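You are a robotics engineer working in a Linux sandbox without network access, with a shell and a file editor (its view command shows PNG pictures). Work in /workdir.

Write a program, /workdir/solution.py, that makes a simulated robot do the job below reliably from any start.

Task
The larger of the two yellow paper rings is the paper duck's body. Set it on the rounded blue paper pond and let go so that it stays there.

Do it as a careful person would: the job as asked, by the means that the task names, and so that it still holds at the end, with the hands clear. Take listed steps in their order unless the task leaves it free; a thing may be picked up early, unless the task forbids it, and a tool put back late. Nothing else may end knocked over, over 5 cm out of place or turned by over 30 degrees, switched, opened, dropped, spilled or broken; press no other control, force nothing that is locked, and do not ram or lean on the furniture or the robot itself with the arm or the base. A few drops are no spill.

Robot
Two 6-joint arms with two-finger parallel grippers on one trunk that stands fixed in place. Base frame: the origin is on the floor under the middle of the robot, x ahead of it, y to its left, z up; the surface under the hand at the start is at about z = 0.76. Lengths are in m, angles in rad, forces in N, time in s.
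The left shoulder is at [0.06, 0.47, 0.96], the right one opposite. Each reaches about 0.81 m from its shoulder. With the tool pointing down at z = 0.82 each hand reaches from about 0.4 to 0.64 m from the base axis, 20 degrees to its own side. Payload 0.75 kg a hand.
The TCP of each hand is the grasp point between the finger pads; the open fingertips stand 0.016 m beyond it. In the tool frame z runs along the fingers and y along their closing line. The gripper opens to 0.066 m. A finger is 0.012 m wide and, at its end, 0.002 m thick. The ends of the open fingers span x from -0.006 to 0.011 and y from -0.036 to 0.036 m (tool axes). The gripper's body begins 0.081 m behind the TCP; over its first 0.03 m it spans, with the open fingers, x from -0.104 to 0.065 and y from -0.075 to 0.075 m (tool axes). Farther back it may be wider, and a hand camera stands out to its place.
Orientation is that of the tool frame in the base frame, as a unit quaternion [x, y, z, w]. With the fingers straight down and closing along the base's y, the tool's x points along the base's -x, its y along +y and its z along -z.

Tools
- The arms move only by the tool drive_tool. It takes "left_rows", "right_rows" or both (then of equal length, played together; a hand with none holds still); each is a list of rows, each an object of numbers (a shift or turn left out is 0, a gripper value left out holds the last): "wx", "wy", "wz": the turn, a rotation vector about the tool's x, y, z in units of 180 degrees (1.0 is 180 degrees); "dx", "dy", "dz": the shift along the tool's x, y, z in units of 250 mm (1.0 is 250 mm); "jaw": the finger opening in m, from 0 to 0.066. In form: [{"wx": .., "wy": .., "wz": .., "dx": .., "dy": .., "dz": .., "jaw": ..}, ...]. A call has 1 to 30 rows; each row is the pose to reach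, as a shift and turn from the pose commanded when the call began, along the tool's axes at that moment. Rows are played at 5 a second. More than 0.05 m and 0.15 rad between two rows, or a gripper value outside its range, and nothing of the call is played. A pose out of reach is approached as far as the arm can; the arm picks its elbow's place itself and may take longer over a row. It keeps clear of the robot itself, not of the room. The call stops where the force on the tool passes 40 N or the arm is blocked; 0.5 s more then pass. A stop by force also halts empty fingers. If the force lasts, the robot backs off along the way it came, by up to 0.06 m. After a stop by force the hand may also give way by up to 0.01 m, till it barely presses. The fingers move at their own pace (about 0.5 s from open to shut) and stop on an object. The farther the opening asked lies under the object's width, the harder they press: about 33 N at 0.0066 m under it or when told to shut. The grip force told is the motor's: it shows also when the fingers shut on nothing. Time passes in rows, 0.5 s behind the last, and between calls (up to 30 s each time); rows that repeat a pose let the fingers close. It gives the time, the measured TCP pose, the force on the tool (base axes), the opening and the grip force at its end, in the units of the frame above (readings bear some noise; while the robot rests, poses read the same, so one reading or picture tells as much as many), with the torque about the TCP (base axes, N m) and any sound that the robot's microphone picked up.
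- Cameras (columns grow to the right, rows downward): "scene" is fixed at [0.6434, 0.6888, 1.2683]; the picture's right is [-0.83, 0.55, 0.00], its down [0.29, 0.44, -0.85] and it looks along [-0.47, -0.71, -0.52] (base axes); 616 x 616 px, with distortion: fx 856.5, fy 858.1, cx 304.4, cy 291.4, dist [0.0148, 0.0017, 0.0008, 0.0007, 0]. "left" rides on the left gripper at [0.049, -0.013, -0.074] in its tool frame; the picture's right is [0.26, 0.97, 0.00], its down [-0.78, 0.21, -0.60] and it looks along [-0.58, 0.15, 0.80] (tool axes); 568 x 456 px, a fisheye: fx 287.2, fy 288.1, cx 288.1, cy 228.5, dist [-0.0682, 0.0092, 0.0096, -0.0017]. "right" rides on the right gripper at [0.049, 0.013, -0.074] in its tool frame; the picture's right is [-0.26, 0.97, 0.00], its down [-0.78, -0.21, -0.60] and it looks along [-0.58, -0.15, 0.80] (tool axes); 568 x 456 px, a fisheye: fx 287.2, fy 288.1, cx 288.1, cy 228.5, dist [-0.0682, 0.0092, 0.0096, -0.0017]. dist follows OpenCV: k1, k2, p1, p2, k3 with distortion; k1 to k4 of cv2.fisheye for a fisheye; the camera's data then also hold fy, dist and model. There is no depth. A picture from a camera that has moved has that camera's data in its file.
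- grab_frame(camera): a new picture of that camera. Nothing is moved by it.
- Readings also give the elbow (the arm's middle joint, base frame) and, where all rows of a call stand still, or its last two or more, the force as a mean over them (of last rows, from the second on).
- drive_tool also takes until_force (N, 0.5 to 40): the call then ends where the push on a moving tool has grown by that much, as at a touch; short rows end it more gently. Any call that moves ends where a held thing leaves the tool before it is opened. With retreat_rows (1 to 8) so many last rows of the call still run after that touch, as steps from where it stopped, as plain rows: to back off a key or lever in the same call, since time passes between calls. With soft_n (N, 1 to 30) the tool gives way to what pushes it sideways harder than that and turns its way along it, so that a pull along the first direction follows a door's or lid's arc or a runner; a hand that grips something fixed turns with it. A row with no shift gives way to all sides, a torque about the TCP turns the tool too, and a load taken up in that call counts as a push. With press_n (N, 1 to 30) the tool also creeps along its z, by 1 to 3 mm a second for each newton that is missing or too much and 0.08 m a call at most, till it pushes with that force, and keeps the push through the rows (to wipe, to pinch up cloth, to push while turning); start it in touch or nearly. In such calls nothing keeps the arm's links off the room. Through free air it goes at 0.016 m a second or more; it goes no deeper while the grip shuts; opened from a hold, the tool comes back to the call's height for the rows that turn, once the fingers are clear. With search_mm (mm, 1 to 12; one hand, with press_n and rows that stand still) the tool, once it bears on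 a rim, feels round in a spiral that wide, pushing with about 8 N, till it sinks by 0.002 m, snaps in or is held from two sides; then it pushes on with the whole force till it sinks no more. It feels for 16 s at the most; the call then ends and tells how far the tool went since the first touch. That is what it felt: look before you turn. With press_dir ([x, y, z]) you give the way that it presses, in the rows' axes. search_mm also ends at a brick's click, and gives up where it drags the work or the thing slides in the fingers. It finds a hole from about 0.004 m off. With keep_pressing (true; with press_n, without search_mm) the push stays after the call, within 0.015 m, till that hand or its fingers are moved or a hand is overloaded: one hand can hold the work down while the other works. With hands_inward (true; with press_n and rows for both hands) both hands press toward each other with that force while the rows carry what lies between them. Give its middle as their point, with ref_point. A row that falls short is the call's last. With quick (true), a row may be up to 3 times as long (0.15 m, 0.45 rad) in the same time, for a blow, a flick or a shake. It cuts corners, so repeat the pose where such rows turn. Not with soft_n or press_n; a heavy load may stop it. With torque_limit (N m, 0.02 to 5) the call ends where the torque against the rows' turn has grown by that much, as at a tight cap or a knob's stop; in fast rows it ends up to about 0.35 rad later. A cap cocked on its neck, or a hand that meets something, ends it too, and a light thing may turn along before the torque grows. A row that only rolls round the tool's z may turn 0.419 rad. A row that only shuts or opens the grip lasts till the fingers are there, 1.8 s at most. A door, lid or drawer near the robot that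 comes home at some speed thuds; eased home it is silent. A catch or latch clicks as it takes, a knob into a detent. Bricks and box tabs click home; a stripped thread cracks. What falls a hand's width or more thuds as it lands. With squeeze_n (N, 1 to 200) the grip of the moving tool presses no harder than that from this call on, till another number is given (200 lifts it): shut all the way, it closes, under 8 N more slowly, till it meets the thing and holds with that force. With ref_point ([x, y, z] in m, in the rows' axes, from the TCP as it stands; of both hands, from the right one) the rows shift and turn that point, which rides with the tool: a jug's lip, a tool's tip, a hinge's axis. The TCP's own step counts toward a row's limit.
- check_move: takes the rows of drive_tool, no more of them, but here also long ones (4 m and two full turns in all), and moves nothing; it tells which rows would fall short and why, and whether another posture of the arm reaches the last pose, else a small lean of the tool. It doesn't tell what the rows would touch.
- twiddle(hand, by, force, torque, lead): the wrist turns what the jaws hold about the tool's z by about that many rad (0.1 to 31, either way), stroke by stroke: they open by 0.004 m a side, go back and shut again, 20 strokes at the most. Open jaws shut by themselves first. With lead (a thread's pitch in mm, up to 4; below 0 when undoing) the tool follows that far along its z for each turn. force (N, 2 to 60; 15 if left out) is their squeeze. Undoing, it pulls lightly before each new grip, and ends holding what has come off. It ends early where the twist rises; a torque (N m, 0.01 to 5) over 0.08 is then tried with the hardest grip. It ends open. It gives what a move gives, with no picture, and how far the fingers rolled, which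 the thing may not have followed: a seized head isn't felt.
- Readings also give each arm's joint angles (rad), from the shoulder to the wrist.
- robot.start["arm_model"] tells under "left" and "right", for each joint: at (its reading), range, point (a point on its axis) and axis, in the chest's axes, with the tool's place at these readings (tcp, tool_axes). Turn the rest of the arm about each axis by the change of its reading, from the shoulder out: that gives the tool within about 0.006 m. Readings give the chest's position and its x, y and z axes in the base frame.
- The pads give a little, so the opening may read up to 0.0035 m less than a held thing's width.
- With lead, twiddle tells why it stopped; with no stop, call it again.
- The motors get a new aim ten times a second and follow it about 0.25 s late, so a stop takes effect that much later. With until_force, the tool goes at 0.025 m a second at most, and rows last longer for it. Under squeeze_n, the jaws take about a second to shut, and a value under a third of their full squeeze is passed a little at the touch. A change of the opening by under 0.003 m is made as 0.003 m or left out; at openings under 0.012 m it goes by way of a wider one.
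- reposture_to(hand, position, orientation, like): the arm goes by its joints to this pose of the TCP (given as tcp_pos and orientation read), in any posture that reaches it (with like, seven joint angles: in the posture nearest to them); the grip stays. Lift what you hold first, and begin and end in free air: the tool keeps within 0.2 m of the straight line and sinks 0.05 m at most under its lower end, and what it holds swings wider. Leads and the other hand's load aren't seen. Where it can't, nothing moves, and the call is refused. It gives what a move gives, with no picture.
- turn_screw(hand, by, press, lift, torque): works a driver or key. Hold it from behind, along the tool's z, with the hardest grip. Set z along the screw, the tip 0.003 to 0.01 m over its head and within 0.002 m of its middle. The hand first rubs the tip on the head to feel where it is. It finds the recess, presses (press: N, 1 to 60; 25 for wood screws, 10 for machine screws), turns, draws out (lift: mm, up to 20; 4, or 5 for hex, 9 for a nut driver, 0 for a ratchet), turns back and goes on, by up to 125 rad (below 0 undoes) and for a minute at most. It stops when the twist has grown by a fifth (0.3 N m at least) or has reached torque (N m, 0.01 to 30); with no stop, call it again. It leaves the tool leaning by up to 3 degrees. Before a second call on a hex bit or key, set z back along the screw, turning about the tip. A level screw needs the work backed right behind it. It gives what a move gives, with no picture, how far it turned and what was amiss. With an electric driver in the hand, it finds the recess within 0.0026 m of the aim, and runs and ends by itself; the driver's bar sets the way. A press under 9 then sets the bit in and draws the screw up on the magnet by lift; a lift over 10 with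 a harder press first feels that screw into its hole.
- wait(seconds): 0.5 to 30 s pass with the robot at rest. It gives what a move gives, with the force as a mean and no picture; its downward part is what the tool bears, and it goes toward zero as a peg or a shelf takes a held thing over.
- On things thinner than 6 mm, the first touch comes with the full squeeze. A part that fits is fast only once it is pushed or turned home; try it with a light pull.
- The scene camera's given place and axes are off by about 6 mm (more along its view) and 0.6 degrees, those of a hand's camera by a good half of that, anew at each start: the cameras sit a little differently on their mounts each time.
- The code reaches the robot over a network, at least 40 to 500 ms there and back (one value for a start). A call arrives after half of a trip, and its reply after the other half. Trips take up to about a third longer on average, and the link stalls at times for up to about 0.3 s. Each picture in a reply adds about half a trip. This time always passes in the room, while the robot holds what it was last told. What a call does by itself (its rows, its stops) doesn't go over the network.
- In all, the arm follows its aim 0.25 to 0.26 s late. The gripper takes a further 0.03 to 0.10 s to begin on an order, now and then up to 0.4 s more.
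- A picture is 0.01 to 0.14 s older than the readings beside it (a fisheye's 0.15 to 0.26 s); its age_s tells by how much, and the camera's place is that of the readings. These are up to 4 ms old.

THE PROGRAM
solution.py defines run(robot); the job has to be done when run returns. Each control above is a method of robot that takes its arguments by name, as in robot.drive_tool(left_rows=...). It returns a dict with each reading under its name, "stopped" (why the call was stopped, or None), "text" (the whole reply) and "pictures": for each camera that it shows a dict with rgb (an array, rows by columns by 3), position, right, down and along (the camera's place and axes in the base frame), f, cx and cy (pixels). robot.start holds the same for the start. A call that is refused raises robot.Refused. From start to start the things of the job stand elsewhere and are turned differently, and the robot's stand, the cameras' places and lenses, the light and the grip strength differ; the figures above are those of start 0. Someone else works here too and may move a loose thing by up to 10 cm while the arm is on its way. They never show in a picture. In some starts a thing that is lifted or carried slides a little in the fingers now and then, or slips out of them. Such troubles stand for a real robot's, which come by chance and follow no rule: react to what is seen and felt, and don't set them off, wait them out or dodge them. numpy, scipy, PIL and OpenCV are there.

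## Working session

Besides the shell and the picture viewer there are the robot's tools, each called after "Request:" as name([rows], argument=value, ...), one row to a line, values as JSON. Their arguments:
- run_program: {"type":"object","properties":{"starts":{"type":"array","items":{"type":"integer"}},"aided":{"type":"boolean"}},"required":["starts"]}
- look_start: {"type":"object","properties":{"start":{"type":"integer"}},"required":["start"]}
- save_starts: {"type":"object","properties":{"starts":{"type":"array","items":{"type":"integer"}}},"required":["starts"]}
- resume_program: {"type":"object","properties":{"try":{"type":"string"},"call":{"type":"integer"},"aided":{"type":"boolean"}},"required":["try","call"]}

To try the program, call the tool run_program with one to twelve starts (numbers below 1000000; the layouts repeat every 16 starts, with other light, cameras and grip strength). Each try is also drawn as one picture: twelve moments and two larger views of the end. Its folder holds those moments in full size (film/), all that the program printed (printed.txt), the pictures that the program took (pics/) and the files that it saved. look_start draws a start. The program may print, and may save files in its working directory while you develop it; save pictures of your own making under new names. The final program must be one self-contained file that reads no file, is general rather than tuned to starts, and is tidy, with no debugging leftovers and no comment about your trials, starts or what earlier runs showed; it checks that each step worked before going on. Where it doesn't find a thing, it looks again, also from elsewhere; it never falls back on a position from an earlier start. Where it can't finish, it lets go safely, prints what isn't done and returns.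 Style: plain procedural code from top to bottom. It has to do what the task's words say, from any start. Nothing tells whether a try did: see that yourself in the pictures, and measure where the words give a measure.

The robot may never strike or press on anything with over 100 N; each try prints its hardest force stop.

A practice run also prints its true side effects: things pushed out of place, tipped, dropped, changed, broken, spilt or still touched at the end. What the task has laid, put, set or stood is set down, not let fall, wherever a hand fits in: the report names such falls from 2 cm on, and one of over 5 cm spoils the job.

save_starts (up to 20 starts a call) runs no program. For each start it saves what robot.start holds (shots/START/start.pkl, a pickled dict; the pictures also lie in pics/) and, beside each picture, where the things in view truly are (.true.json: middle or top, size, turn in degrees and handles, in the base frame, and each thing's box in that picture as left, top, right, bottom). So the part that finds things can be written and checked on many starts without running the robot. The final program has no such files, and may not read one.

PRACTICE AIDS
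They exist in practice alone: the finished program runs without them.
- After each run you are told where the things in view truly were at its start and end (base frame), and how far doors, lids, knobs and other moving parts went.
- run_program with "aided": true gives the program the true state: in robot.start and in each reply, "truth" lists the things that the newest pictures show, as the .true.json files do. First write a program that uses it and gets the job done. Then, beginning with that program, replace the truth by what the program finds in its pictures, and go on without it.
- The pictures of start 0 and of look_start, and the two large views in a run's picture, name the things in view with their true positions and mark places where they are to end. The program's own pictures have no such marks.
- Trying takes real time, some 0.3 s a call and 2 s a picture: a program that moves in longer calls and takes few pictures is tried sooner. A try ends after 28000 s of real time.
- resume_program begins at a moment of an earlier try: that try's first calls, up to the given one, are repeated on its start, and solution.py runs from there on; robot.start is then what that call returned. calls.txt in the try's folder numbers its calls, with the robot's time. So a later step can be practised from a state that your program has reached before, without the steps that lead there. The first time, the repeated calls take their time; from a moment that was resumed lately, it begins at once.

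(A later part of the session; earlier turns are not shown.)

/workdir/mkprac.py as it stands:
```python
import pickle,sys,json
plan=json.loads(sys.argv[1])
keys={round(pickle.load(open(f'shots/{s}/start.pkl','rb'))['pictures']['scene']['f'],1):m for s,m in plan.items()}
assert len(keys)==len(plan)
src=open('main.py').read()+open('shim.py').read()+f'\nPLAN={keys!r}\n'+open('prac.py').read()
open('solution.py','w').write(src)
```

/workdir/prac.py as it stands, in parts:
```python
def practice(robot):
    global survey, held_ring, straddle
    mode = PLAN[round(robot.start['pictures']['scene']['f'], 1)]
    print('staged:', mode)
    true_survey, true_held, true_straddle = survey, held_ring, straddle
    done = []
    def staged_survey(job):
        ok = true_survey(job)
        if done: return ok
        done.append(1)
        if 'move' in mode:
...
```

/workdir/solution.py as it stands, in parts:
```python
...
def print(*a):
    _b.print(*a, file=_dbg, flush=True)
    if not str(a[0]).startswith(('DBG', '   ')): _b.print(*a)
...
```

Request:
run_program(starts=[15,1,4,6,8,2,12,10], aided=true)

```text
start 15: the program ran to its end; ended at 57 s after 50 calls; force stops 0; side effects: none; picture: runs/009_start15/film.png
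truly, at the start (base frame, m): large paper ring middle [0.363, 0.02, 0.786], its own corners [[0.368, -0.009, 0.762], [0.355, -0.007, 0.76], [0.361, 0.049, 0.76], [0.375, 0.047, 0.762]], 33% lying open; blue paper pond middle [0.375, 0.22, 0.76], its own corners [[0.32, 0.18, 0.76], [0.423, 0.178, 0.76], [0.42, 0.265, 0.76], [0.317, 0.256, 0.76]], 100% lying open; small paper ring middle [0.343, -0.13, 0.78], its own corners [[0.349, -0.158, 0.762], [0.336, -0.157, 0.76], [0.341, -0.102, 0.76], [0.354, -0.104, 0.762]], 33% lying open; eraser middle [0.415, 0.1, 0.766], turned -90.0 degrees; short paper strip middle [0.67, 0.235, 0.76], its own corners [[0.59, 0.212, 0.76], [0.747, 0.203, 0.76], [0.75, 0.258, 0.76], [0.593, 0.266, 0.76]], 100% lying open; yellow paper sheet middle [0.698, -0.087, 0.76], its own corners [[0.61, 0.017, 0.76], [0.594, -0.172, 0.76], [0.783, -0.19, 0.76], [0.804, -0.004, 0.76]], 100% lying open; long paper strip middle [0.67, 0.145, 0.76], its own corners [[0.573, 0.112, 0.76], [0.77, 0.123, 0.76], [0.767, 0.177, 0.76], [0.57, 0.167, 0.76]], 100% lying open; steel ruler middle [0.708, -0.139, 0.76], turned 177.0 degrees; jar lid middle [0.77, 0.65, 0.894], turned -80.0 degrees
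truly, at the end (base frame, m): large paper ring middle [0.38, 0.219, 0.786], its own corners [[0.387, 0.19, 0.762], [0.373, 0.191, 0.76], [0.378, 0.247, 0.76], [0.392, 0.246, 0.762]], 33% lying open; blue paper pond middle [0.375, 0.22, 0.76], its own corners [[0.32, 0.18, 0.76], [0.423, 0.178, 0.76], [0.42, 0.265, 0.76], [0.317, 0.256, 0.76]], 100% lying open; eraser middle [0.415, 0.1, 0.766], turned -90.0 degrees; small paper ring middle [0.343, -0.13, 0.78], its own corners [[0.349, -0.158, 0.762], [0.336, -0.157, 0.76], [0.341, -0.102, 0.76], [0.354, -0.104, 0.762]], 33% lying open; short paper strip middle [0.67, 0.235, 0.76], its own corners [[0.59, 0.212, 0.76], [0.747, 0.203, 0.76], [0.75, 0.258, 0.76], [0.593, 0.266, 0.76]], 100% lying open; long paper strip middle [0.67, 0.145, 0.76], its own corners [[0.573, 0.112, 0.76], [0.77, 0.123, 0.76], [0.767, 0.177, 0.76], [0.57, 0.167, 0.76]], 100% lying open; glue bottle middle [0.686, -0.449, 0.772], turned -107.0 degrees; orange paper sheet middle [0.7, -0.317, 0.76], its own corners [[0.588, -0.179, 0.76], [0.537, -0.382, 0.76], [0.812, -0.456, 0.76], [0.861, -0.249, 0.76]], 100% lying open
the ring lies 4 mm from the pond's middle
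done: the large ring rests on the pond

start 1: the program ran to its end; ended at 75 s after 48 calls; force stops 0; side effects: none; picture: runs/009_start1/film.png
truly, at the start (base frame, m): large paper ring middle [0.363, 0.07, 0.786], its own corners [[0.368, 0.041, 0.762], [0.355, 0.043, 0.76], [0.361, 0.099, 0.76], [0.375, 0.097, 0.762]], 33% lying open; blue paper pond middle [0.375, 0.27, 0.76], its own corners [[0.32, 0.23, 0.76], [0.423, 0.228, 0.76], [0.42, 0.315, 0.76], [0.318, 0.306, 0.76]], 100% lying open; eraser middle [0.28, 0.002, 0.766], turned -90.0 degrees; small paper ring middle [0.343, -0.08, 0.78], its own corners [[0.349, -0.108, 0.762], [0.336, -0.107, 0.76], [0.341, -0.052, 0.76], [0.354, -0.054, 0.762]], 33% lying open; short paper strip middle [0.67, 0.285, 0.76], its own corners [[0.59, 0.262, 0.76], [0.748, 0.253, 0.76], [0.75, 0.308, 0.76], [0.593, 0.316, 0.76]], 100% lying open; yellow paper sheet middle [0.698, -0.037, 0.76], its own corners [[0.61, 0.067, 0.76], [0.594, -0.122, 0.76], [0.783, -0.14, 0.76], [0.804, 0.046, 0.76]], 100% lying open; steel ruler middle [0.708, -0.089, 0.76], turned 177.0 degrees; long paper strip middle [0.67, 0.195, 0.76], its own corners [[0.573, 0.162, 0.76], [0.77, 0.173, 0.76], [0.767, 0.227, 0.76], [0.57, 0.217, 0.76]], 100% lying open
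truly, at the end (base frame, m): large paper ring middle [0.372, 0.272, 0.786], its own corners [[0.378, 0.243, 0.762], [0.364, 0.245, 0.76], [0.371, 0.301, 0.76], [0.385, 0.299, 0.762]], 33% lying open; blue paper pond middle [0.375, 0.271, 0.76], its own corners [[0.32, 0.23, 0.76], [0.424, 0.229, 0.76], [0.42, 0.316, 0.76], [0.318, 0.307, 0.76]], 100% lying open; eraser middle [0.28, 0.002, 0.766], turned -90.0 degrees; short paper strip middle [0.67, 0.285, 0.76], its own corners [[0.59, 0.262, 0.76], [0.748, 0.253, 0.76], [0.75, 0.308, 0.76], [0.593, 0.316, 0.76]], 100% lying open; long paper strip middle [0.67, 0.195, 0.76], its own corners [[0.573, 0.162, 0.76], [0.77, 0.173, 0.76], [0.767, 0.227, 0.76], [0.57, 0.217, 0.76]], 100% lying open; small paper ring middle [0.343, -0.08, 0.78], its own corners [[0.349, -0.108, 0.762], [0.336, -0.107, 0.76], [0.341, -0.052, 0.76], [0.354, -0.054, 0.762]], 33% lying open; glue bottle middle [0.686, -0.399, 0.772], turned -107.0 degrees; paper beak middle [0.535, -0.665, 0.761], its own corners [[0.524, -0.651, 0.761], [0.531, -0.682, 0.761], [0.546, -0.679, 0.761], [0.539, -0.648, 0.761]], 100% lying open; pencil middle [0.679, -0.488, 0.764], turned 128.0 degrees; orange paper sheet middle [0.7, -0.267, 0.76], its own corners [[0.588, -0.129, 0.76], [0.537, -0.332, 0.76], [0.812, -0.406, 0.76], [0.861, -0.199, 0.76]], 100% lying open
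the ring lies 1 mm from the pond's middle
done: the large ring rests on the pond

start 4: the program ran to its end; ended at 67 s after 48 calls; force stops 0; side effects: none; picture: runs/009_start4/film.png
truly, at the start (base frame, m): large paper ring middle [0.363, 0.12, 0.786], its own corners [[0.368, 0.091, 0.762], [0.355, 0.093, 0.76], [0.361, 0.149, 0.76], [0.375, 0.147, 0.762]], 33% lying open; blue paper pond middle [0.375, 0.32, 0.76], its own corners [[0.32, 0.28, 0.76], [0.423, 0.278, 0.76], [0.42, 0.365, 0.76], [0.318, 0.356, 0.76]], 100% lying open; small paper ring middle [0.343, -0.03, 0.78], its own corners [[0.349, -0.058, 0.762], [0.336, -0.057, 0.76], [0.341, -0.002, 0.76], [0.354, -0.004, 0.762]], 33% lying open; eraser middle [0.28, 0.089, 0.766], turned -90.0 degrees; short paper strip middle [0.67, 0.335, 0.76], its own corners [[0.59, 0.312, 0.76], [0.748, 0.303, 0.76], [0.75, 0.358, 0.76], [0.593, 0.366, 0.76]], 100% lying open; long paper strip middle [0.67, 0.245, 0.76], its own corners [[0.573, 0.212, 0.76], [0.77, 0.223, 0.76], [0.767, 0.277, 0.76], [0.57, 0.267, 0.76]], 100% lying open; yellow paper sheet middle [0.698, 0.013, 0.76], its own corners [[0.61, 0.117, 0.76], [0.594, -0.072, 0.76], [0.783, -0.09, 0.76], [0.804, 0.096, 0.76]], 100% lying open
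truly, at the end (base frame, m): large paper ring middle [0.375, 0.32, 0.786], its own corners [[0.381, 0.291, 0.762], [0.367, 0.292, 0.76], [0.374, 0.348, 0.76], [0.388, 0.347, 0.762]], 33% lying open; blue paper pond middle [0.375, 0.32, 0.76], its own corners [[0.32, 0.28, 0.76], [0.423, 0.278, 0.76], [0.42, 0.365, 0.76], [0.318, 0.356, 0.76]], 100% lying open; eraser middle [0.28, 0.089, 0.766], turned -90.0 degrees; short paper strip middle [0.67, 0.335, 0.76], its own corners [[0.59, 0.312, 0.76], [0.748, 0.303, 0.76], [0.75, 0.358, 0.76], [0.593, 0.366, 0.76]], 100% lying open; long paper strip middle [0.67, 0.245, 0.76], its own corners [[0.573, 0.212, 0.76], [0.77, 0.223, 0.76], [0.767, 0.277, 0.76], [0.57, 0.267, 0.76]], 100% lying open; small paper ring middle [0.343, -0.03, 0.78], its own corners [[0.349, -0.058, 0.762], [0.336, -0.057, 0.76], [0.341, -0.002, 0.76], [0.354, -0.004, 0.762]], 33% lying open; paper beak middle [0.535, -0.615, 0.761], its own corners [[0.524, -0.601, 0.761], [0.531, -0.632, 0.761], [0.546, -0.629, 0.761], [0.539, -0.598, 0.761]], 100% lying open; glue bottle middle [0.686, -0.349, 0.772], turned -107.0 degrees; pencil middle [0.679, -0.438, 0.764], turned 128.0 degrees; clear cap middle [0.712, -0.394, 0.766], turned -110.0 degrees
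the ring lies 2 mm from the pond's middle
done: the large ring rests on the pond

start 6: the program ran to its end; ended at 64 s after 48 calls; force stops 0; side effects: none; picture: runs/009_start6/film.png
truly, at the start (base frame, m): large paper ring middle [0.363, 0.07, 0.786], its own corners [[0.368, 0.041, 0.762], [0.355, 0.043, 0.76], [0.361, 0.099, 0.76], [0.375, 0.097, 0.762]], 33% lying open; blue paper pond middle [0.375, 0.27, 0.76], its own corners [[0.32, 0.23, 0.76], [0.423, 0.228, 0.76], [0.42, 0.315, 0.76], [0.318, 0.306, 0.76]], 100% lying open; small paper ring middle [0.343, -0.08, 0.78], its own corners [[0.349, -0.108, 0.762], [0.336, -0.107, 0.76], [0.341, -0.052, 0.76], [0.354, -0.054, 0.762]], 33% lying open; eraser middle [0.28, 0.037, 0.766], turned -90.0 degrees; short paper strip middle [0.67, 0.285, 0.76], its own corners [[0.59, 0.262, 0.76], [0.748, 0.253, 0.76], [0.75, 0.308, 0.76], [0.593, 0.316, 0.76]], 100% lying open; yellow paper sheet middle [0.698, -0.037, 0.76], its own corners [[0.61, 0.067, 0.76], [0.594, -0.122, 0.76], [0.783, -0.14, 0.76], [0.804, 0.046, 0.76]], 100% lying open; long paper strip middle [0.67, 0.195, 0.76], its own corners [[0.573, 0.162, 0.76], [0.77, 0.173, 0.76], [0.767, 0.227, 0.76], [0.57, 0.217, 0.76]], 100% lying open; steel ruler middle [0.708, -0.089, 0.76], turned 177.0 degrees
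truly, at the end (base frame, m): large paper ring middle [0.372, 0.277, 0.786], its own corners [[0.378, 0.248, 0.762], [0.364, 0.25, 0.76], [0.37, 0.306, 0.76], [0.383, 0.305, 0.762]], 33% lying open; blue paper pond middle [0.375, 0.27, 0.76], its own corners [[0.32, 0.23, 0.76], [0.423, 0.228, 0.76], [0.42, 0.315, 0.76], [0.318, 0.306, 0.76]], 100% lying open; eraser middle [0.28, 0.037, 0.766], turned -90.0 degrees; short paper strip middle [0.67, 0.285, 0.76], its own corners [[0.59, 0.262, 0.76], [0.748, 0.253, 0.76], [0.75, 0.308, 0.76], [0.593, 0.316, 0.76]], 100% lying open; long paper strip middle [0.67, 0.195, 0.76], its own corners [[0.573, 0.162, 0.76], [0.77, 0.173, 0.76], [0.767, 0.227, 0.76], [0.57, 0.217, 0.76]], 100% lying open; small paper ring middle [0.343, -0.08, 0.78], its own corners [[0.349, -0.108, 0.762], [0.336, -0.107, 0.76], [0.341, -0.052, 0.76], [0.354, -0.054, 0.762]], 33% lying open; glue bottle middle [0.686, -0.399, 0.772], turned -107.0 degrees; pencil middle [0.679, -0.488, 0.764], turned 128.0 degrees; orange paper sheet middle [0.7, -0.267, 0.76], its own corners [[0.588, -0.129, 0.76], [0.537, -0.332, 0.76], [0.812, -0.406, 0.76], [0.861, -0.199, 0.76]], 100% lying open
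the ring lies 5 mm from the pond's middle
done: the large ring rests on the pond

start 8: the program ran to its end; ended at 61 s after 47 calls; force stops 0; side effects: none; picture: runs/009_start8/film.png
truly, at the start (base frame, m): large paper ring middle [0.363, 0.07, 0.786], its own corners [[0.368, 0.041, 0.762], [0.355, 0.043, 0.76], [0.361, 0.099, 0.76], [0.375, 0.097, 0.762]], 33% lying open; blue paper pond middle [0.375, 0.27, 0.76], its own corners [[0.32, 0.23, 0.76], [0.423, 0.228, 0.76], [0.42, 0.315, 0.76], [0.318, 0.306, 0.76]], 100% lying open; eraser middle [0.28, 0.106, 0.766], turned -90.0 degrees; small paper ring middle [0.343, -0.08, 0.78], its own corners [[0.349, -0.108, 0.762], [0.336, -0.107, 0.76], [0.341, -0.052, 0.76], [0.354, -0.054, 0.762]], 33% lying open; short paper strip middle [0.67, 0.285, 0.76], its own corners [[0.59, 0.262, 0.76], [0.748, 0.253, 0.76], [0.75, 0.308, 0.76], [0.593, 0.316, 0.76]], 100% lying open; long paper strip middle [0.67, 0.195, 0.76], its own corners [[0.573, 0.162, 0.76], [0.77, 0.173, 0.76], [0.767, 0.227, 0.76], [0.57, 0.217, 0.76]], 100% lying open
truly, at the end (base frame, m): large paper ring middle [0.377, 0.269, 0.786], its own corners [[0.383, 0.24, 0.762], [0.369, 0.242, 0.76], [0.376, 0.298, 0.76], [0.39, 0.296, 0.762]], 34% lying open; blue paper pond middle [0.375, 0.27, 0.76], its own corners [[0.32, 0.23, 0.76], [0.423, 0.228, 0.76], [0.42, 0.315, 0.76], [0.317, 0.306, 0.76]], 100% lying open; eraser middle [0.28, 0.106, 0.766], turned -90.0 degrees; short paper strip middle [0.67, 0.285, 0.76], its own corners [[0.59, 0.262, 0.76], [0.748, 0.253, 0.76], [0.75, 0.308, 0.76], [0.593, 0.316, 0.76]], 100% lying open; long paper strip middle [0.67, 0.195, 0.76], its own corners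 [[0.573, 0.162, 0.76], [0.77, 0.173, 0.76], [0.767, 0.227, 0.76], [0.57, 0.217, 0.76]], 100% lying open; small paper ring middle [0.343, -0.08, 0.78], its own corners [[0.349, -0.108, 0.762], [0.336, -0.107, 0.76], [0.341, -0.052, 0.76], [0.354, -0.054, 0.762]], 33% lying open; glue bottle middle [0.686, -0.399, 0.772], turned -107.0 degrees; pencil middle [0.679, -0.488, 0.764], turned 128.0 degrees; orange paper sheet middle [0.7, -0.267, 0.76], its own corners [[0.588, -0.129, 0.76], [0.537, -0.332, 0.76], [0.812, -0.406, 0.76], [0.861, -0.199, 0.76]], 100% lying open
the ring lies 3 mm from the pond's middle
done: the large ring rests on the pond

start 2: the program ran to its end; ended at 75 s after 47 calls; force stops 0; side effects: none; picture: runs/009_start2/film.png
truly, at the start (base frame, m): large paper ring middle [0.363, 0.07, 0.786], its own corners [[0.368, 0.041, 0.762], [0.355, 0.043, 0.76], [0.361, 0.099, 0.76], [0.375, 0.097, 0.762]], 33% lying open; blue paper pond middle [0.375, 0.27, 0.76], its own corners [[0.32, 0.23, 0.76], [0.423, 0.228, 0.76], [0.42, 0.315, 0.76], [0.318, 0.306, 0.76]], 100% lying open; small paper ring middle [0.343, -0.08, 0.78], its own corners [[0.349, -0.108, 0.762], [0.336, -0.107, 0.76], [0.341, -0.052, 0.76], [0.354, -0.054, 0.762]], 33% lying open; eraser middle [0.349, 0.15, 0.766], turned -90.0 degrees; short paper strip middle [0.67, 0.285, 0.76], its own corners [[0.59, 0.262, 0.76], [0.748, 0.253, 0.76], [0.75, 0.308, 0.76], [0.593, 0.316, 0.76]], 100% lying open
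truly, at the end (base frame, m): large paper ring middle [0.383, 0.268, 0.786], its own corners [[0.388, 0.239, 0.762], [0.375, 0.24, 0.76], [0.381, 0.297, 0.76], [0.395, 0.295, 0.762]], 33% lying open; blue paper pond middle [0.375, 0.27, 0.76], its own corners [[0.32, 0.229, 0.76], [0.423, 0.228, 0.76], [0.42, 0.315, 0.76], [0.317, 0.306, 0.76]], 100% lying open; eraser middle [0.349, 0.15, 0.766], turned -90.0 degrees; short paper strip middle [0.67, 0.285, 0.76], its own corners [[0.59, 0.262, 0.76], [0.748, 0.253, 0.76], [0.75, 0.308, 0.76], [0.593, 0.316, 0.76]], 100% lying open; long paper strip middle [0.67, 0.195, 0.76], its own corners [[0.573, 0.162, 0.76], [0.77, 0.173, 0.76], [0.767, 0.227, 0.76], [0.57, 0.217, 0.76]], 100% lying open; small paper ring middle [0.343, -0.08, 0.78], its own corners [[0.349, -0.108, 0.762], [0.336, -0.107, 0.76], [0.341, -0.052, 0.76], [0.354, -0.054, 0.762]], 33% lying open; glue bottle middle [0.686, -0.399, 0.772], turned -107.0 degrees; paper beak middle [0.535, -0.665, 0.761], its own corners [[0.524, -0.651, 0.761], [0.531, -0.682, 0.761], [0.546, -0.679, 0.761], [0.539, -0.648, 0.761]], 100% lying open; pencil middle [0.679, -0.488, 0.764], turned 128.0 degrees; orange paper sheet middle [0.7, -0.267, 0.76], its own corners [[0.588, -0.129, 0.76], [0.537, -0.332, 0.76], [0.812, -0.406, 0.76], [0.861, -0.199, 0.76]], 100% lying open
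the ring lies 6 mm from the pond's middle
done: the large ring rests on the pond

start 12: the program ran to its end; ended at 59 s after 49 calls; force stops 0; side effects: none; picture: runs/009_start12/film.png
truly, at the start (base frame, m): large paper ring middle [0.363, 0.07, 0.786], its own corners [[0.368, 0.041, 0.762], [0.355, 0.043, 0.76], [0.361, 0.099, 0.76], [0.375, 0.097, 0.762]], 33% lying open; blue paper pond middle [0.375, 0.27, 0.76], its own corners [[0.32, 0.23, 0.76], [0.423, 0.228, 0.76], [0.42, 0.315, 0.76], [0.317, 0.306, 0.76]], 100% lying open; small paper ring middle [0.343, -0.08, 0.78], its own corners [[0.349, -0.108, 0.762], [0.336, -0.106, 0.76], [0.341, -0.052, 0.76], [0.354, -0.053, 0.762]], 33% lying open; eraser middle [0.28, 0.12, 0.766], turned -90.0 degrees; short paper strip middle [0.67, 0.285, 0.76], its own corners [[0.59, 0.262, 0.76], [0.747, 0.253, 0.76], [0.75, 0.308, 0.76], [0.593, 0.317, 0.76]], 100% lying open
truly, at the end (base frame, m): large paper ring middle [0.37, 0.271, 0.786], its own corners [[0.375, 0.242, 0.762], [0.361, 0.243, 0.76], [0.368, 0.299, 0.76], [0.382, 0.298, 0.762]], 33% lying open; blue paper pond middle [0.375, 0.27, 0.76], its own corners [[0.32, 0.23, 0.76], [0.423, 0.228, 0.76], [0.42, 0.315, 0.76], [0.317, 0.306, 0.76]], 100% lying open; eraser middle [0.28, 0.12, 0.766], turned -90.0 degrees; short paper strip middle [0.67, 0.285, 0.76], its own corners [[0.59, 0.262, 0.76], [0.747, 0.253, 0.76], [0.75, 0.308, 0.76], [0.593, 0.317, 0.76]], 100% lying open; long paper strip middle [0.67, 0.195, 0.76], its own corners [[0.573, 0.162, 0.76], [0.77, 0.173, 0.76], [0.767, 0.228, 0.76], [0.57, 0.217, 0.76]], 100% lying open; small paper ring middle [0.343, -0.08, 0.78], its own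 corners [[0.349, -0.108, 0.762], [0.336, -0.106, 0.76], [0.341, -0.052, 0.76], [0.354, -0.053, 0.762]], 33% lying open; glue bottle middle [0.686, -0.399, 0.772], turned -107.0 degrees; paper beak middle [0.535, -0.665, 0.761], its own corners [[0.524, -0.651, 0.761], [0.531, -0.682, 0.761], [0.546, -0.679, 0.761], [0.539, -0.648, 0.761]], 100% lying open; pencil middle [0.679, -0.487, 0.764], turned 128.0 degrees; orange paper sheet middle [0.7, -0.267, 0.76], its own corners [[0.588, -0.129, 0.76], [0.537, -0.332, 0.76], [0.812, -0.406, 0.76], [0.861, -0.199, 0.76]], 100% lying open
the ring lies 3 mm from the pond's middle
done: the large ring rests on the pond

start 10: the program ran to its end; ended at 66 s after 50 calls; force stops 0; side effects: none; picture: runs/009_start10/film.png
truly, at the start (base frame, m): large paper ring middle [0.363, 0.07, 0.786], its own corners [[0.368, 0.041, 0.762], [0.355, 0.043, 0.76], [0.361, 0.099, 0.76], [0.375, 0.097, 0.762]], 33% lying open; blue paper pond middle [0.375, 0.27, 0.76], its own corners [[0.32, 0.23, 0.76], [0.423, 0.228, 0.76], [0.42, 0.315, 0.76], [0.318, 0.306, 0.76]], 100% lying open; small paper ring middle [0.343, -0.08, 0.78], its own corners [[0.349, -0.108, 0.762], [0.336, -0.107, 0.76], [0.341, -0.052, 0.76], [0.354, -0.054, 0.762]], 33% lying open; eraser middle [0.423, 0.15, 0.766], turned -90.0 degrees; short paper strip middle [0.67, 0.285, 0.76], its own corners [[0.59, 0.262, 0.76], [0.748, 0.253, 0.76], [0.75, 0.308, 0.76], [0.593, 0.316, 0.76]], 100% lying open
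truly, at the end (base frame, m): large paper ring middle [0.371, 0.266, 0.786], its own corners [[0.376, 0.237, 0.762], [0.362, 0.238, 0.76], [0.369, 0.294, 0.76], [0.383, 0.293, 0.762]], 33% lying open; blue paper pond middle [0.374, 0.271, 0.76], its own corners [[0.319, 0.23, 0.76], [0.422, 0.229, 0.76], [0.419, 0.316, 0.76], [0.316, 0.307, 0.76]], 100% lying open; eraser middle [0.423, 0.15, 0.766], turned -90.0 degrees; short paper strip middle [0.67, 0.285, 0.76], its own corners [[0.59, 0.262, 0.76], [0.748, 0.253, 0.76], [0.75, 0.308, 0.76], [0.593, 0.316, 0.76]], 100% lying open; long paper strip middle [0.67, 0.195, 0.76], its own corners [[0.573, 0.162, 0.76], [0.77, 0.173, 0.76], [0.767, 0.227, 0.76], [0.57, 0.217, 0.76]], 100% lying open; small paper ring middle [0.343, -0.08, 0.78], its own corners [[0.349, -0.108, 0.762], [0.336, -0.107, 0.76], [0.341, -0.052, 0.76], [0.354, -0.054, 0.762]], 33% lying open; glue bottle middle [0.686, -0.399, 0.772], turned -107.0 degrees; paper beak middle [0.535, -0.665, 0.761], its own corners [[0.524, -0.651, 0.761], [0.531, -0.682, 0.761], [0.546, -0.679, 0.761], [0.539, -0.648, 0.761]], 100% lying open; pencil middle [0.679, -0.488, 0.764], turned 128.0 degrees; orange paper sheet middle [0.7, -0.267, 0.76], its own corners [[0.588, -0.129, 0.76], [0.537, -0.332, 0.76], [0.812, -0.406, 0.76], [0.861, -0.199, 0.76]], 100% lying open
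the ring lies 3 mm from the pond's middle
done: the large ring rests on the pond
```

```bash
cd /workdir && sed -i "s/round(pickle.load(open(f'shots\/{s}\/start.pkl','rb'))\['pictures'\]\['scene'\]\['f'\],1)/str([round(float(v),2) for v in pickle.load(open(f'shots\/{s}\/start.pkl','rb'))['pictures']['scene']['position']])/" mkprac.py && sed -i "s/PLAN\[round(robot.start\['pictures'\]\['scene'\]\['f'\], 1)\]/PLAN[str([round(float(v), 2) for v in robot.start['pictures']['scene']['position']])]/" prac.py && python mkprac.py '{"15":{"move":[0.07,-0.07,30]},"1":{"move":[-0.01,-0.085,0]},"4":{"move":[0.08,0.04,-80]},"6":{"slip":3},"8":{"slip":4},"2":{"pond":[-0.09,0.04]},"12":{"pond":[0.03,-0.095]},"10":{"move":[-0.08,0.0,-35]}}' && python -c "import solution; print(solution.PLAN)" && rm -f dbg.txt; grep -n "PLAN\[" solution.py
```

```text
{'[0.79, -0.05, 1.38]': {'move': [0.07, -0.07, 30]}, '[-0.12, 0.43, 1.43]': {'move': [-0.01, -0.085, 0]}, '[0.7, -0.17, 1.29]': {'move': [0.08, 0.04, -80]}, '[0.74, 0.55, 1.31]': {'slip': 3}, '[0.69, 0.1, 1.43]': {'slip': 4}, '[0.65, 0.53, 1.4]': {'pond': [-0.09, 0.04]}, '[0.64, 0.53, 1.43]': {'pond': [0.03, -0.095]}, '[0.81, 0.15, 1.38]': {'move': [-0.08, 0.0, -35]}}
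705:    mode = PLAN[str([round(float(v), 2) for v in robot.start['pictures']['scene']['position']])]
```

Request:
run_program(starts=[15,1,4,6,8,2,12,10], aided=true)

```text
start 15: the program ran to its end; ended at 292 s after 273 calls; force stops 0; side effects: none; picture: runs/010_start15/film.png
truly, at the start (base frame, m): large paper ring middle [0.363, 0.02, 0.786], its own corners [[0.368, -0.009, 0.762], [0.355, -0.007, 0.76], [0.361, 0.049, 0.76], [0.375, 0.047, 0.762]], 33% lying open; blue paper pond middle [0.375, 0.22, 0.76], its own corners [[0.32, 0.18, 0.76], [0.423, 0.178, 0.76], [0.42, 0.265, 0.76], [0.317, 0.256, 0.76]], 100% lying open; small paper ring middle [0.343, -0.13, 0.78], its own corners [[0.349, -0.158, 0.762], [0.336, -0.157, 0.76], [0.341, -0.102, 0.76], [0.354, -0.104, 0.762]], 33% lying open; eraser middle [0.415, 0.1, 0.766], turned -90.0 degrees; short paper strip middle [0.67, 0.235, 0.76], its own corners [[0.59, 0.212, 0.76], [0.747, 0.203, 0.76], [0.75, 0.258, 0.76], [0.593, 0.266, 0.76]], 100% lying open; yellow paper sheet middle [0.698, -0.087, 0.76], its own corners [[0.61, 0.017, 0.76], [0.594, -0.172, 0.76], [0.783, -0.19, 0.76], [0.804, -0.004, 0.76]], 100% lying open; long paper strip middle [0.67, 0.145, 0.76], its own corners [[0.573, 0.112, 0.76], [0.77, 0.123, 0.76], [0.767, 0.177, 0.76], [0.57, 0.167, 0.76]], 100% lying open; steel ruler middle [0.708, -0.139, 0.76], turned 177.0 degrees; jar lid middle [0.77, 0.65, 0.894], turned -80.0 degrees
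truly, at the end (base frame, m): large paper ring middle [0.383, 0.222, 0.786], its own corners [[0.405, 0.202, 0.762], [0.393, 0.195, 0.76], [0.365, 0.244, 0.76], [0.377, 0.251, 0.762]], 34% lying open; blue paper pond middle [0.375, 0.22, 0.76], its own corners [[0.32, 0.18, 0.76], [0.423, 0.178, 0.76], [0.42, 0.265, 0.76], [0.317, 0.256, 0.76]], 100% lying open; eraser middle [0.415, 0.1, 0.766], turned -90.0 degrees; small paper ring middle [0.343, -0.13, 0.78], its own corners [[0.349, -0.158, 0.762], [0.336, -0.157, 0.76], [0.341, -0.102, 0.76], [0.354, -0.104, 0.762]], 33% lying open; short paper strip middle [0.67, 0.235, 0.76], its own corners [[0.59, 0.212, 0.76], [0.747, 0.203, 0.76], [0.75, 0.258, 0.76], [0.593, 0.266, 0.76]], 100% lying open; long paper strip middle [0.67, 0.145, 0.76], its own corners [[0.573, 0.112, 0.76], [0.77, 0.123, 0.76], [0.767, 0.177, 0.76], [0.57, 0.167, 0.76]], 100% lying open; glue bottle middle [0.686, -0.449, 0.772], turned -107.0 degrees; orange paper sheet middle [0.7, -0.317, 0.76], its own corners [[0.588, -0.179, 0.76], [0.537, -0.382, 0.76], [0.812, -0.456, 0.76], [0.861, -0.249, 0.76]], 100% lying open
staged: {'move': [0.07, -0.07, 30]}
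staging over at 56.4
the ring isn't set on the pond yet; looking again
the ring isn't set on the pond yet; looking again
the ring isn't set on the pond yet; looking again
the ring isn't set on the pond yet; looking again
the ring isn't set on the pond yet; looking again
the ring isn't set on the pond yet; looking again
the ring isn't set on the pond yet; looking again
the ring lies 6 mm from the pond's middle
done: the large ring rests on the pond

start 1: the program ran to its end; ended at 164 s after 98 calls; force stops 0; side effects: none; picture: runs/010_start1/film.png
truly, at the start (base frame, m): large paper ring middle [0.363, 0.07, 0.786], its own corners [[0.368, 0.041, 0.762], [0.355, 0.043, 0.76], [0.361, 0.099, 0.76], [0.375, 0.097, 0.762]], 33% lying open; blue paper pond middle [0.375, 0.27, 0.76], its own corners [[0.32, 0.23, 0.76], [0.423, 0.228, 0.76], [0.42, 0.315, 0.76], [0.318, 0.306, 0.76]], 100% lying open; eraser middle [0.28, 0.002, 0.766], turned -90.0 degrees; small paper ring middle [0.343, -0.08, 0.78], its own corners [[0.349, -0.108, 0.762], [0.336, -0.107, 0.76], [0.341, -0.052, 0.76], [0.354, -0.054, 0.762]], 33% lying open; short paper strip middle [0.67, 0.285, 0.76], its own corners [[0.59, 0.262, 0.76], [0.748, 0.253, 0.76], [0.75, 0.308, 0.76], [0.593, 0.316, 0.76]], 100% lying open; yellow paper sheet middle [0.698, -0.037, 0.76], its own corners [[0.61, 0.067, 0.76], [0.594, -0.122, 0.76], [0.783, -0.14, 0.76], [0.804, 0.046, 0.76]], 100% lying open; steel ruler middle [0.708, -0.089, 0.76], turned 177.0 degrees; long paper strip middle [0.67, 0.195, 0.76], its own corners [[0.573, 0.162, 0.76], [0.77, 0.173, 0.76], [0.767, 0.227, 0.76], [0.57, 0.217, 0.76]], 100% lying open
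truly, at the end (base frame, m): large paper ring middle [0.368, 0.273, 0.786], its own corners [[0.373, 0.244, 0.762], [0.359, 0.245, 0.76], [0.366, 0.301, 0.76], [0.38, 0.3, 0.762]], 34% lying open; blue paper pond middle [0.375, 0.27, 0.76], its own corners [[0.32, 0.23, 0.76], [0.423, 0.228, 0.76], [0.42, 0.315, 0.76], [0.317, 0.306, 0.76]], 100% lying open; eraser middle [0.28, 0.002, 0.766], turned -90.0 degrees; short paper strip middle [0.67, 0.285, 0.76], its own corners [[0.59, 0.262, 0.76], [0.748, 0.253, 0.76], [0.75, 0.308, 0.76], [0.593, 0.316, 0.76]], 100% lying open; long paper strip middle [0.67, 0.195, 0.76], its own corners [[0.573, 0.162, 0.76], [0.77, 0.173, 0.76], [0.767, 0.227, 0.76], [0.57, 0.217, 0.76]], 100% lying open; small paper ring middle [0.343, -0.08, 0.78], its own corners [[0.349, -0.108, 0.762], [0.336, -0.107, 0.76], [0.341, -0.052, 0.76], [0.354, -0.054, 0.762]], 33% lying open; glue bottle middle [0.686, -0.399, 0.772], turned -107.0 degrees; paper beak middle [0.535, -0.665, 0.761], its own corners [[0.524, -0.651, 0.761], [0.531, -0.682, 0.761], [0.546, -0.679, 0.761], [0.539, -0.648, 0.761]], 100% lying open; pencil middle [0.679, -0.488, 0.764], turned 128.0 degrees; orange paper sheet middle [0.7, -0.267, 0.76], its own corners [[0.588, -0.129, 0.76], [0.537, -0.332, 0.76], [0.812, -0.406, 0.76], [0.861, -0.199, 0.76]], 100% lying open
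staged: {'move': [-0.01, -0.085, 0]}
staging over at 81.3
the ring lies 5 mm from the pond's middle
done: the large ring rests on the pond

start 4: the program ran to its end; ended at 145 s after 96 calls; force stops 0; side effects: none; picture: runs/010_start4/film.png
truly, at the start (base frame, m): large paper ring middle [0.363, 0.12, 0.786], its own corners [[0.368, 0.091, 0.762], [0.355, 0.093, 0.76], [0.361, 0.149, 0.76], [0.375, 0.147, 0.762]], 33% lying open; blue paper pond middle [0.375, 0.32, 0.76], its own corners [[0.32, 0.28, 0.76], [0.423, 0.278, 0.76], [0.42, 0.365, 0.76], [0.318, 0.356, 0.76]], 100% lying open; small paper ring middle [0.343, -0.03, 0.78], its own corners [[0.349, -0.058, 0.762], [0.336, -0.057, 0.76], [0.341, -0.002, 0.76], [0.354, -0.004, 0.762]], 33% lying open; eraser middle [0.28, 0.089, 0.766], turned -90.0 degrees; short paper strip middle [0.67, 0.335, 0.76], its own corners [[0.59, 0.312, 0.76], [0.748, 0.303, 0.76], [0.75, 0.358, 0.76], [0.593, 0.366, 0.76]], 100% lying open; long paper strip middle [0.67, 0.245, 0.76], its own corners [[0.573, 0.212, 0.76], [0.77, 0.223, 0.76], [0.767, 0.277, 0.76], [0.57, 0.267, 0.76]], 100% lying open; yellow paper sheet middle [0.698, 0.013, 0.76], its own corners [[0.61, 0.117, 0.76], [0.594, -0.072, 0.76], [0.783, -0.09, 0.76], [0.804, 0.096, 0.76]], 100% lying open
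truly, at the end (base frame, m): large paper ring middle [0.371, 0.318, 0.786], its own corners [[0.343, 0.309, 0.762], [0.342, 0.323, 0.76], [0.399, 0.324, 0.76], [0.399, 0.31, 0.762]], 33% lying open; blue paper pond middle [0.375, 0.32, 0.76], its own corners [[0.32, 0.28, 0.76], [0.423, 0.278, 0.76], [0.42, 0.365, 0.76], [0.318, 0.356, 0.76]], 100% lying open; eraser middle [0.28, 0.089, 0.766], turned -90.0 degrees; short paper strip middle [0.67, 0.335, 0.76], its own corners [[0.59, 0.312, 0.76], [0.748, 0.303, 0.76], [0.75, 0.358, 0.76], [0.593, 0.366, 0.76]], 100% lying open; long paper strip middle [0.67, 0.245, 0.76], its own corners [[0.573, 0.212, 0.76], [0.77, 0.223, 0.76], [0.767, 0.277, 0.76], [0.57, 0.267, 0.76]], 100% lying open; small paper ring middle [0.343, -0.03, 0.78], its own corners [[0.349, -0.058, 0.762], [0.336, -0.057, 0.76], [0.341, -0.002, 0.76], [0.354, -0.004, 0.762]], 33% lying open; paper beak middle [0.535, -0.615, 0.761], its own corners [[0.524, -0.601, 0.761], [0.531, -0.632, 0.761], [0.546, -0.629, 0.761], [0.539, -0.598, 0.761]], 100% lying open; glue bottle middle [0.686, -0.349, 0.772], turned -107.0 degrees; pencil middle [0.679, -0.438, 0.764], turned 128.0 degrees; clear cap middle [0.712, -0.394, 0.766], turned -110.0 degrees
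staged: {'move': [0.08, 0.04, -80]}
staging over at 75.6
the ring lies 3 mm from the pond's middle
done: the large ring rests on the pond

start 6: the program ran to its end; ended at 122 s after 95 calls; force stops 0; side effects: none; picture: runs/010_start6/film.png
truly, at the start (base frame, m): large paper ring middle [0.363, 0.07, 0.786], its own corners [[0.368, 0.041, 0.762], [0.355, 0.043, 0.76], [0.361, 0.099, 0.76], [0.375, 0.097, 0.762]], 33% lying open; blue paper pond middle [0.375, 0.27, 0.76], its own corners [[0.32, 0.23, 0.76], [0.423, 0.228, 0.76], [0.42, 0.315, 0.76], [0.318, 0.306, 0.76]], 100% lying open; small paper ring middle [0.343, -0.08, 0.78], its own corners [[0.349, -0.108, 0.762], [0.336, -0.107, 0.76], [0.341, -0.052, 0.76], [0.354, -0.054, 0.762]], 33% lying open; eraser middle [0.28, 0.037, 0.766], turned -90.0 degrees; short paper strip middle [0.67, 0.285, 0.76], its own corners [[0.59, 0.262, 0.76], [0.748, 0.253, 0.76], [0.75, 0.308, 0.76], [0.593, 0.316, 0.76]], 100% lying open; yellow paper sheet middle [0.698, -0.037, 0.76], its own corners [[0.61, 0.067, 0.76], [0.594, -0.122, 0.76], [0.783, -0.14, 0.76], [0.804, 0.046, 0.76]], 100% lying open; long paper strip middle [0.67, 0.195, 0.76], its own corners [[0.573, 0.162, 0.76], [0.77, 0.173, 0.76], [0.767, 0.227, 0.76], [0.57, 0.217, 0.76]], 100% lying open; steel ruler middle [0.708, -0.089, 0.76], turned 177.0 degrees
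truly, at the end (base frame, m): large paper ring middle [0.369, 0.275, 0.786], its own corners [[0.375, 0.246, 0.762], [0.361, 0.247, 0.76], [0.368, 0.304, 0.76], [0.381, 0.302, 0.762]], 33% lying open; blue paper pond middle [0.375, 0.27, 0.76], its own corners [[0.32, 0.23, 0.76], [0.423, 0.228, 0.76], [0.42, 0.315, 0.76], [0.318, 0.306, 0.76]], 100% lying open; eraser middle [0.28, 0.037, 0.766], turned -90.0 degrees; short paper strip middle [0.67, 0.285, 0.76], its own corners [[0.59, 0.262, 0.76], [0.748, 0.253, 0.76], [0.75, 0.308, 0.76], [0.593, 0.316, 0.76]], 100% lying open; long paper strip middle [0.67, 0.195, 0.76], its own corners [[0.573, 0.162, 0.76], [0.77, 0.173, 0.76], [0.767, 0.227, 0.76], [0.57, 0.217, 0.76]], 100% lying open; small paper ring middle [0.343, -0.08, 0.78], its own corners [[0.349, -0.108, 0.762], [0.336, -0.107, 0.76], [0.341, -0.052, 0.76], [0.354, -0.054, 0.762]], 33% lying open; glue bottle middle [0.686, -0.399, 0.772], turned -107.0 degrees; pencil middle [0.679, -0.488, 0.764], turned 128.0 degrees; orange paper sheet middle [0.7, -0.267, 0.76], its own corners [[0.588, -0.129, 0.76], [0.537, -0.332, 0.76], [0.812, -0.406, 0.76], [0.861, -0.199, 0.76]], 100% lying open
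staged: {'slip': 3}
staged slip at 52.1 [0.3711 0.1719 0.8191]
the ring isn't set on the pond yet; looking again
the ring lies 4 mm from the pond's middle
done: the large ring rests on the pond

start 8: the program ran to its end; ended at 115 s after 87 calls; force stops 0; side effects: none; picture: runs/010_start8/film.png
truly, at the start (base frame, m): large paper ring middle [0.363, 0.07, 0.786], its own corners [[0.368, 0.041, 0.762], [0.355, 0.043, 0.76], [0.361, 0.099, 0.76], [0.375, 0.097, 0.762]], 33% lying open; blue paper pond middle [0.375, 0.27, 0.76], its own corners [[0.32, 0.23, 0.76], [0.423, 0.228, 0.76], [0.42, 0.315, 0.76], [0.318, 0.306, 0.76]], 100% lying open; eraser middle [0.28, 0.106, 0.766], turned -90.0 degrees; small paper ring middle [0.343, -0.08, 0.78], its own corners [[0.349, -0.108, 0.762], [0.336, -0.107, 0.76], [0.341, -0.052, 0.76], [0.354, -0.054, 0.762]], 33% lying open; short paper strip middle [0.67, 0.285, 0.76], its own corners [[0.59, 0.262, 0.76], [0.748, 0.253, 0.76], [0.75, 0.308, 0.76], [0.593, 0.316, 0.76]], 100% lying open; long paper strip middle [0.67, 0.195, 0.76], its own corners [[0.573, 0.162, 0.76], [0.77, 0.173, 0.76], [0.767, 0.227, 0.76], [0.57, 0.217, 0.76]], 100% lying open
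truly, at the end (base frame, m): large paper ring middle [0.374, 0.271, 0.786], its own corners [[0.379, 0.242, 0.762], [0.366, 0.244, 0.76], [0.372, 0.3, 0.76], [0.386, 0.299, 0.762]], 33% lying open; blue paper pond middle [0.373, 0.271, 0.76], its own corners [[0.318, 0.231, 0.76], [0.421, 0.23, 0.76], [0.418, 0.316, 0.76], [0.316, 0.308, 0.76]], 100% lying open; eraser middle [0.28, 0.106, 0.766], turned -90.0 degrees; short paper strip middle [0.67, 0.285, 0.76], its own corners [[0.59, 0.262, 0.76], [0.748, 0.253, 0.76], [0.75, 0.308, 0.76], [0.593, 0.316, 0.76]], 100% lying open; long paper strip middle [0.67, 0.195, 0.76], its own corners [[0.573, 0.162, 0.76], [0.77, 0.173, 0.76], [0.767, 0.227, 0.76], [0.57, 0.217, 0.76]], 100% lying open; small paper ring middle [0.343, -0.08, 0.78], its own corners [[0.349, -0.108, 0.762], [0.336, -0.107, 0.76], [0.341, -0.052, 0.76], [0.354, -0.054, 0.762]], 33% lying open; glue bottle middle [0.686, -0.399, 0.772], turned -107.0 degrees; pencil middle [0.679, -0.488, 0.764], turned 128.0 degrees; orange paper sheet middle [0.7, -0.267, 0.76], its own corners [[0.588, -0.129, 0.76], [0.537, -0.332, 0.76], [0.812, -0.406, 0.76], [0.861, -0.199, 0.76]], 100% lying open
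staged: {'slip': 4}
staged slip at 44.2 [0.3709 0.2765 0.8131]
the ring isn't set on the pond yet; looking again
the ring lies 2 mm from the pond's middle
done: the large ring rests on the pond

start 2: the program ran to its end; ended at 82 s after 52 calls; force stops 0; side effects: none; picture: runs/010_start2/film.png
truly, at the start (base frame, m): large paper ring middle [0.363, 0.07, 0.786], its own corners [[0.368, 0.041, 0.762], [0.355, 0.043, 0.76], [0.361, 0.099, 0.76], [0.375, 0.097, 0.762]], 33% lying open; blue paper pond middle [0.375, 0.27, 0.76], its own corners [[0.32, 0.23, 0.76], [0.423, 0.228, 0.76], [0.42, 0.315, 0.76], [0.318, 0.306, 0.76]], 100% lying open; small paper ring middle [0.343, -0.08, 0.78], its own corners [[0.349, -0.108, 0.762], [0.336, -0.107, 0.76], [0.341, -0.052, 0.76], [0.354, -0.054, 0.762]], 33% lying open; eraser middle [0.349, 0.15, 0.766], turned -90.0 degrees; short paper strip middle [0.67, 0.285, 0.76], its own corners [[0.59, 0.262, 0.76], [0.748, 0.253, 0.76], [0.75, 0.308, 0.76], [0.593, 0.316, 0.76]], 100% lying open
truly, at the end (base frame, m): large paper ring middle [0.383, 0.27, 0.786], its own corners [[0.389, 0.241, 0.762], [0.375, 0.243, 0.76], [0.381, 0.299, 0.76], [0.395, 0.297, 0.762]], 33% lying open; blue paper pond middle [0.377, 0.27, 0.76], its own corners [[0.322, 0.23, 0.76], [0.425, 0.227, 0.76], [0.423, 0.314, 0.76], [0.32, 0.307, 0.76]], 100% lying open; eraser middle [0.349, 0.15, 0.766], turned -90.0 degrees; short paper strip middle [0.67, 0.285, 0.76], its own corners [[0.59, 0.262, 0.76], [0.748, 0.253, 0.76], [0.75, 0.308, 0.76], [0.593, 0.316, 0.76]], 100% lying open; long paper strip middle [0.67, 0.195, 0.76], its own corners [[0.573, 0.162, 0.76], [0.77, 0.173, 0.76], [0.767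, 0.227, 0.76], [0.57, 0.217, 0.76]], 100% lying open; small paper ring middle [0.343, -0.08, 0.78], its own corners [[0.349, -0.108, 0.762], [0.336, -0.107, 0.76], [0.341, -0.052, 0.76], [0.354, -0.054, 0.762]], 33% lying open; glue bottle middle [0.686, -0.399, 0.772], turned -107.0 degrees; paper beak middle [0.535, -0.665, 0.761], its own corners [[0.524, -0.651, 0.761], [0.531, -0.682, 0.761], [0.546, -0.679, 0.761], [0.539, -0.648, 0.761]], 100% lying open; pencil middle [0.679, -0.488, 0.764], turned 128.0 degrees; orange paper sheet middle [0.7, -0.267, 0.76], its own corners [[0.588, -0.129, 0.76], [0.537, -0.332, 0.76], [0.812, -0.406, 0.76], [0.861, -0.199, 0.76]], 100% lying open
staged: {'pond': [-0.09, 0.04]}
the ring lies 3 mm from the pond's middle
done: the large ring rests on the pond

start 12: the program ran to its end; ended at 62 s after 53 calls; force stops 0; side effects: none; picture: runs/010_start12/film.png
truly, at the start (base frame, m): large paper ring middle [0.363, 0.07, 0.786], its own corners [[0.368, 0.041, 0.762], [0.355, 0.043, 0.76], [0.361, 0.099, 0.76], [0.375, 0.097, 0.762]], 33% lying open; blue paper pond middle [0.375, 0.27, 0.76], its own corners [[0.32, 0.23, 0.76], [0.423, 0.228, 0.76], [0.42, 0.315, 0.76], [0.317, 0.306, 0.76]], 100% lying open; small paper ring middle [0.343, -0.08, 0.78], its own corners [[0.349, -0.108, 0.762], [0.336, -0.106, 0.76], [0.341, -0.052, 0.76], [0.354, -0.053, 0.762]], 33% lying open; eraser middle [0.28, 0.12, 0.766], turned -90.0 degrees; short paper strip middle [0.67, 0.285, 0.76], its own corners [[0.59, 0.262, 0.76], [0.747, 0.253, 0.76], [0.75, 0.308, 0.76], [0.593, 0.317, 0.76]], 100% lying open
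truly, at the end (base frame, m): large paper ring middle [0.371, 0.27, 0.786], its own corners [[0.376, 0.241, 0.762], [0.362, 0.243, 0.76], [0.369, 0.299, 0.76], [0.383, 0.297, 0.762]], 33% lying open; blue paper pond middle [0.375, 0.269, 0.76], its own corners [[0.32, 0.229, 0.76], [0.424, 0.228, 0.76], [0.421, 0.314, 0.76], [0.318, 0.306, 0.76]], 100% lying open; eraser middle [0.28, 0.12, 0.766], turned -90.0 degrees; short paper strip middle [0.67, 0.285, 0.76], its own corners [[0.59, 0.262, 0.76], [0.747, 0.253, 0.76], [0.75, 0.308, 0.76], [0.593, 0.317, 0.76]], 100% lying open; long paper strip middle [0.67, 0.195, 0.76], its own corners [[0.573, 0.162, 0.76], [0.77, 0.173, 0.76], [0.767, 0.228, 0.76], [0.57, 0.217, 0.76]], 100% lying open; small paper ring middle [0.343, -0.08, 0.78], its own corners [[0.349, -0.108, 0.762], [0.336, -0.106, 0.76], [0.341, -0.052, 0.76], [0.354, -0.053, 0.762]], 33% lying open; glue bottle middle [0.686, -0.399, 0.772], turned -107.0 degrees; paper beak middle [0.535, -0.665, 0.761], its own corners [[0.524, -0.651, 0.761], [0.531, -0.682, 0.761], [0.546, -0.679, 0.761], [0.539, -0.648, 0.761]], 100% lying open; pencil middle [0.679, -0.487, 0.764], turned 128.0 degrees; orange paper sheet middle [0.7, -0.267, 0.76], its own corners [[0.588, -0.129, 0.76], [0.537, -0.332, 0.76], [0.812, -0.406, 0.76], [0.861, -0.199, 0.76]], 100% lying open
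staged: {'pond': [0.03, -0.095]}
the ring lies 3 mm from the pond's middle
done: the large ring rests on the pond

start 10: the program ran to its end; ended at 141 s after 100 calls; force stops 0; side effects: none; picture: runs/010_start10/film.png
truly, at the start (base frame, m): large paper ring middle [0.363, 0.07, 0.786], its own corners [[0.368, 0.041, 0.762], [0.355, 0.043, 0.76], [0.361, 0.099, 0.76], [0.375, 0.097, 0.762]], 33% lying open; blue paper pond middle [0.375, 0.27, 0.76], its own corners [[0.32, 0.23, 0.76], [0.423, 0.228, 0.76], [0.42, 0.315, 0.76], [0.318, 0.306, 0.76]], 100% lying open; small paper ring middle [0.343, -0.08, 0.78], its own corners [[0.349, -0.108, 0.762], [0.336, -0.107, 0.76], [0.341, -0.052, 0.76], [0.354, -0.054, 0.762]], 33% lying open; eraser middle [0.423, 0.15, 0.766], turned -90.0 degrees; short paper strip middle [0.67, 0.285, 0.76], its own corners [[0.59, 0.262, 0.76], [0.748, 0.253, 0.76], [0.75, 0.308, 0.76], [0.593, 0.316, 0.76]], 100% lying open
truly, at the end (base frame, m): large paper ring middle [0.376, 0.267, 0.786], its own corners [[0.363, 0.24, 0.762], [0.353, 0.25, 0.76], [0.392, 0.291, 0.76], [0.402, 0.281, 0.762]], 34% lying open; blue paper pond middle [0.376, 0.269, 0.76], its own corners [[0.321, 0.229, 0.76], [0.425, 0.227, 0.76], [0.421, 0.314, 0.76], [0.319, 0.305, 0.76]], 100% lying open; eraser middle [0.423, 0.15, 0.766], turned -90.0 degrees; short paper strip middle [0.67, 0.285, 0.76], its own corners [[0.59, 0.262, 0.76], [0.748, 0.253, 0.76], [0.75, 0.308, 0.76], [0.593, 0.316, 0.76]], 100% lying open; long paper strip middle [0.67, 0.195, 0.76], its own corners [[0.573, 0.162, 0.76], [0.77, 0.173, 0.76], [0.767, 0.227, 0.76], [0.57, 0.217, 0.76]], 100% lying open; small paper ring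 middle [0.343, -0.08, 0.78], its own corners [[0.349, -0.108, 0.762], [0.336, -0.107, 0.76], [0.341, -0.052, 0.76], [0.354, -0.054, 0.762]], 33% lying open; glue bottle middle [0.686, -0.399, 0.772], turned -107.0 degrees; paper beak middle [0.535, -0.665, 0.761], its own corners [[0.524, -0.651, 0.761], [0.531, -0.682, 0.761], [0.546, -0.679, 0.761], [0.539, -0.648, 0.761]], 100% lying open; pencil middle [0.679, -0.488, 0.764], turned 128.0 degrees; orange paper sheet middle [0.7, -0.267, 0.76], its own corners [[0.588, -0.129, 0.76], [0.537, -0.332, 0.76], [0.812, -0.406, 0.76], [0.861, -0.199, 0.76]], 100% lying open
staged: {'move': [-0.08, 0.0, -35]}
staging over at 66.2
the ring lies 2 mm from the pond's middle
done: the large ring rests on the pond
```

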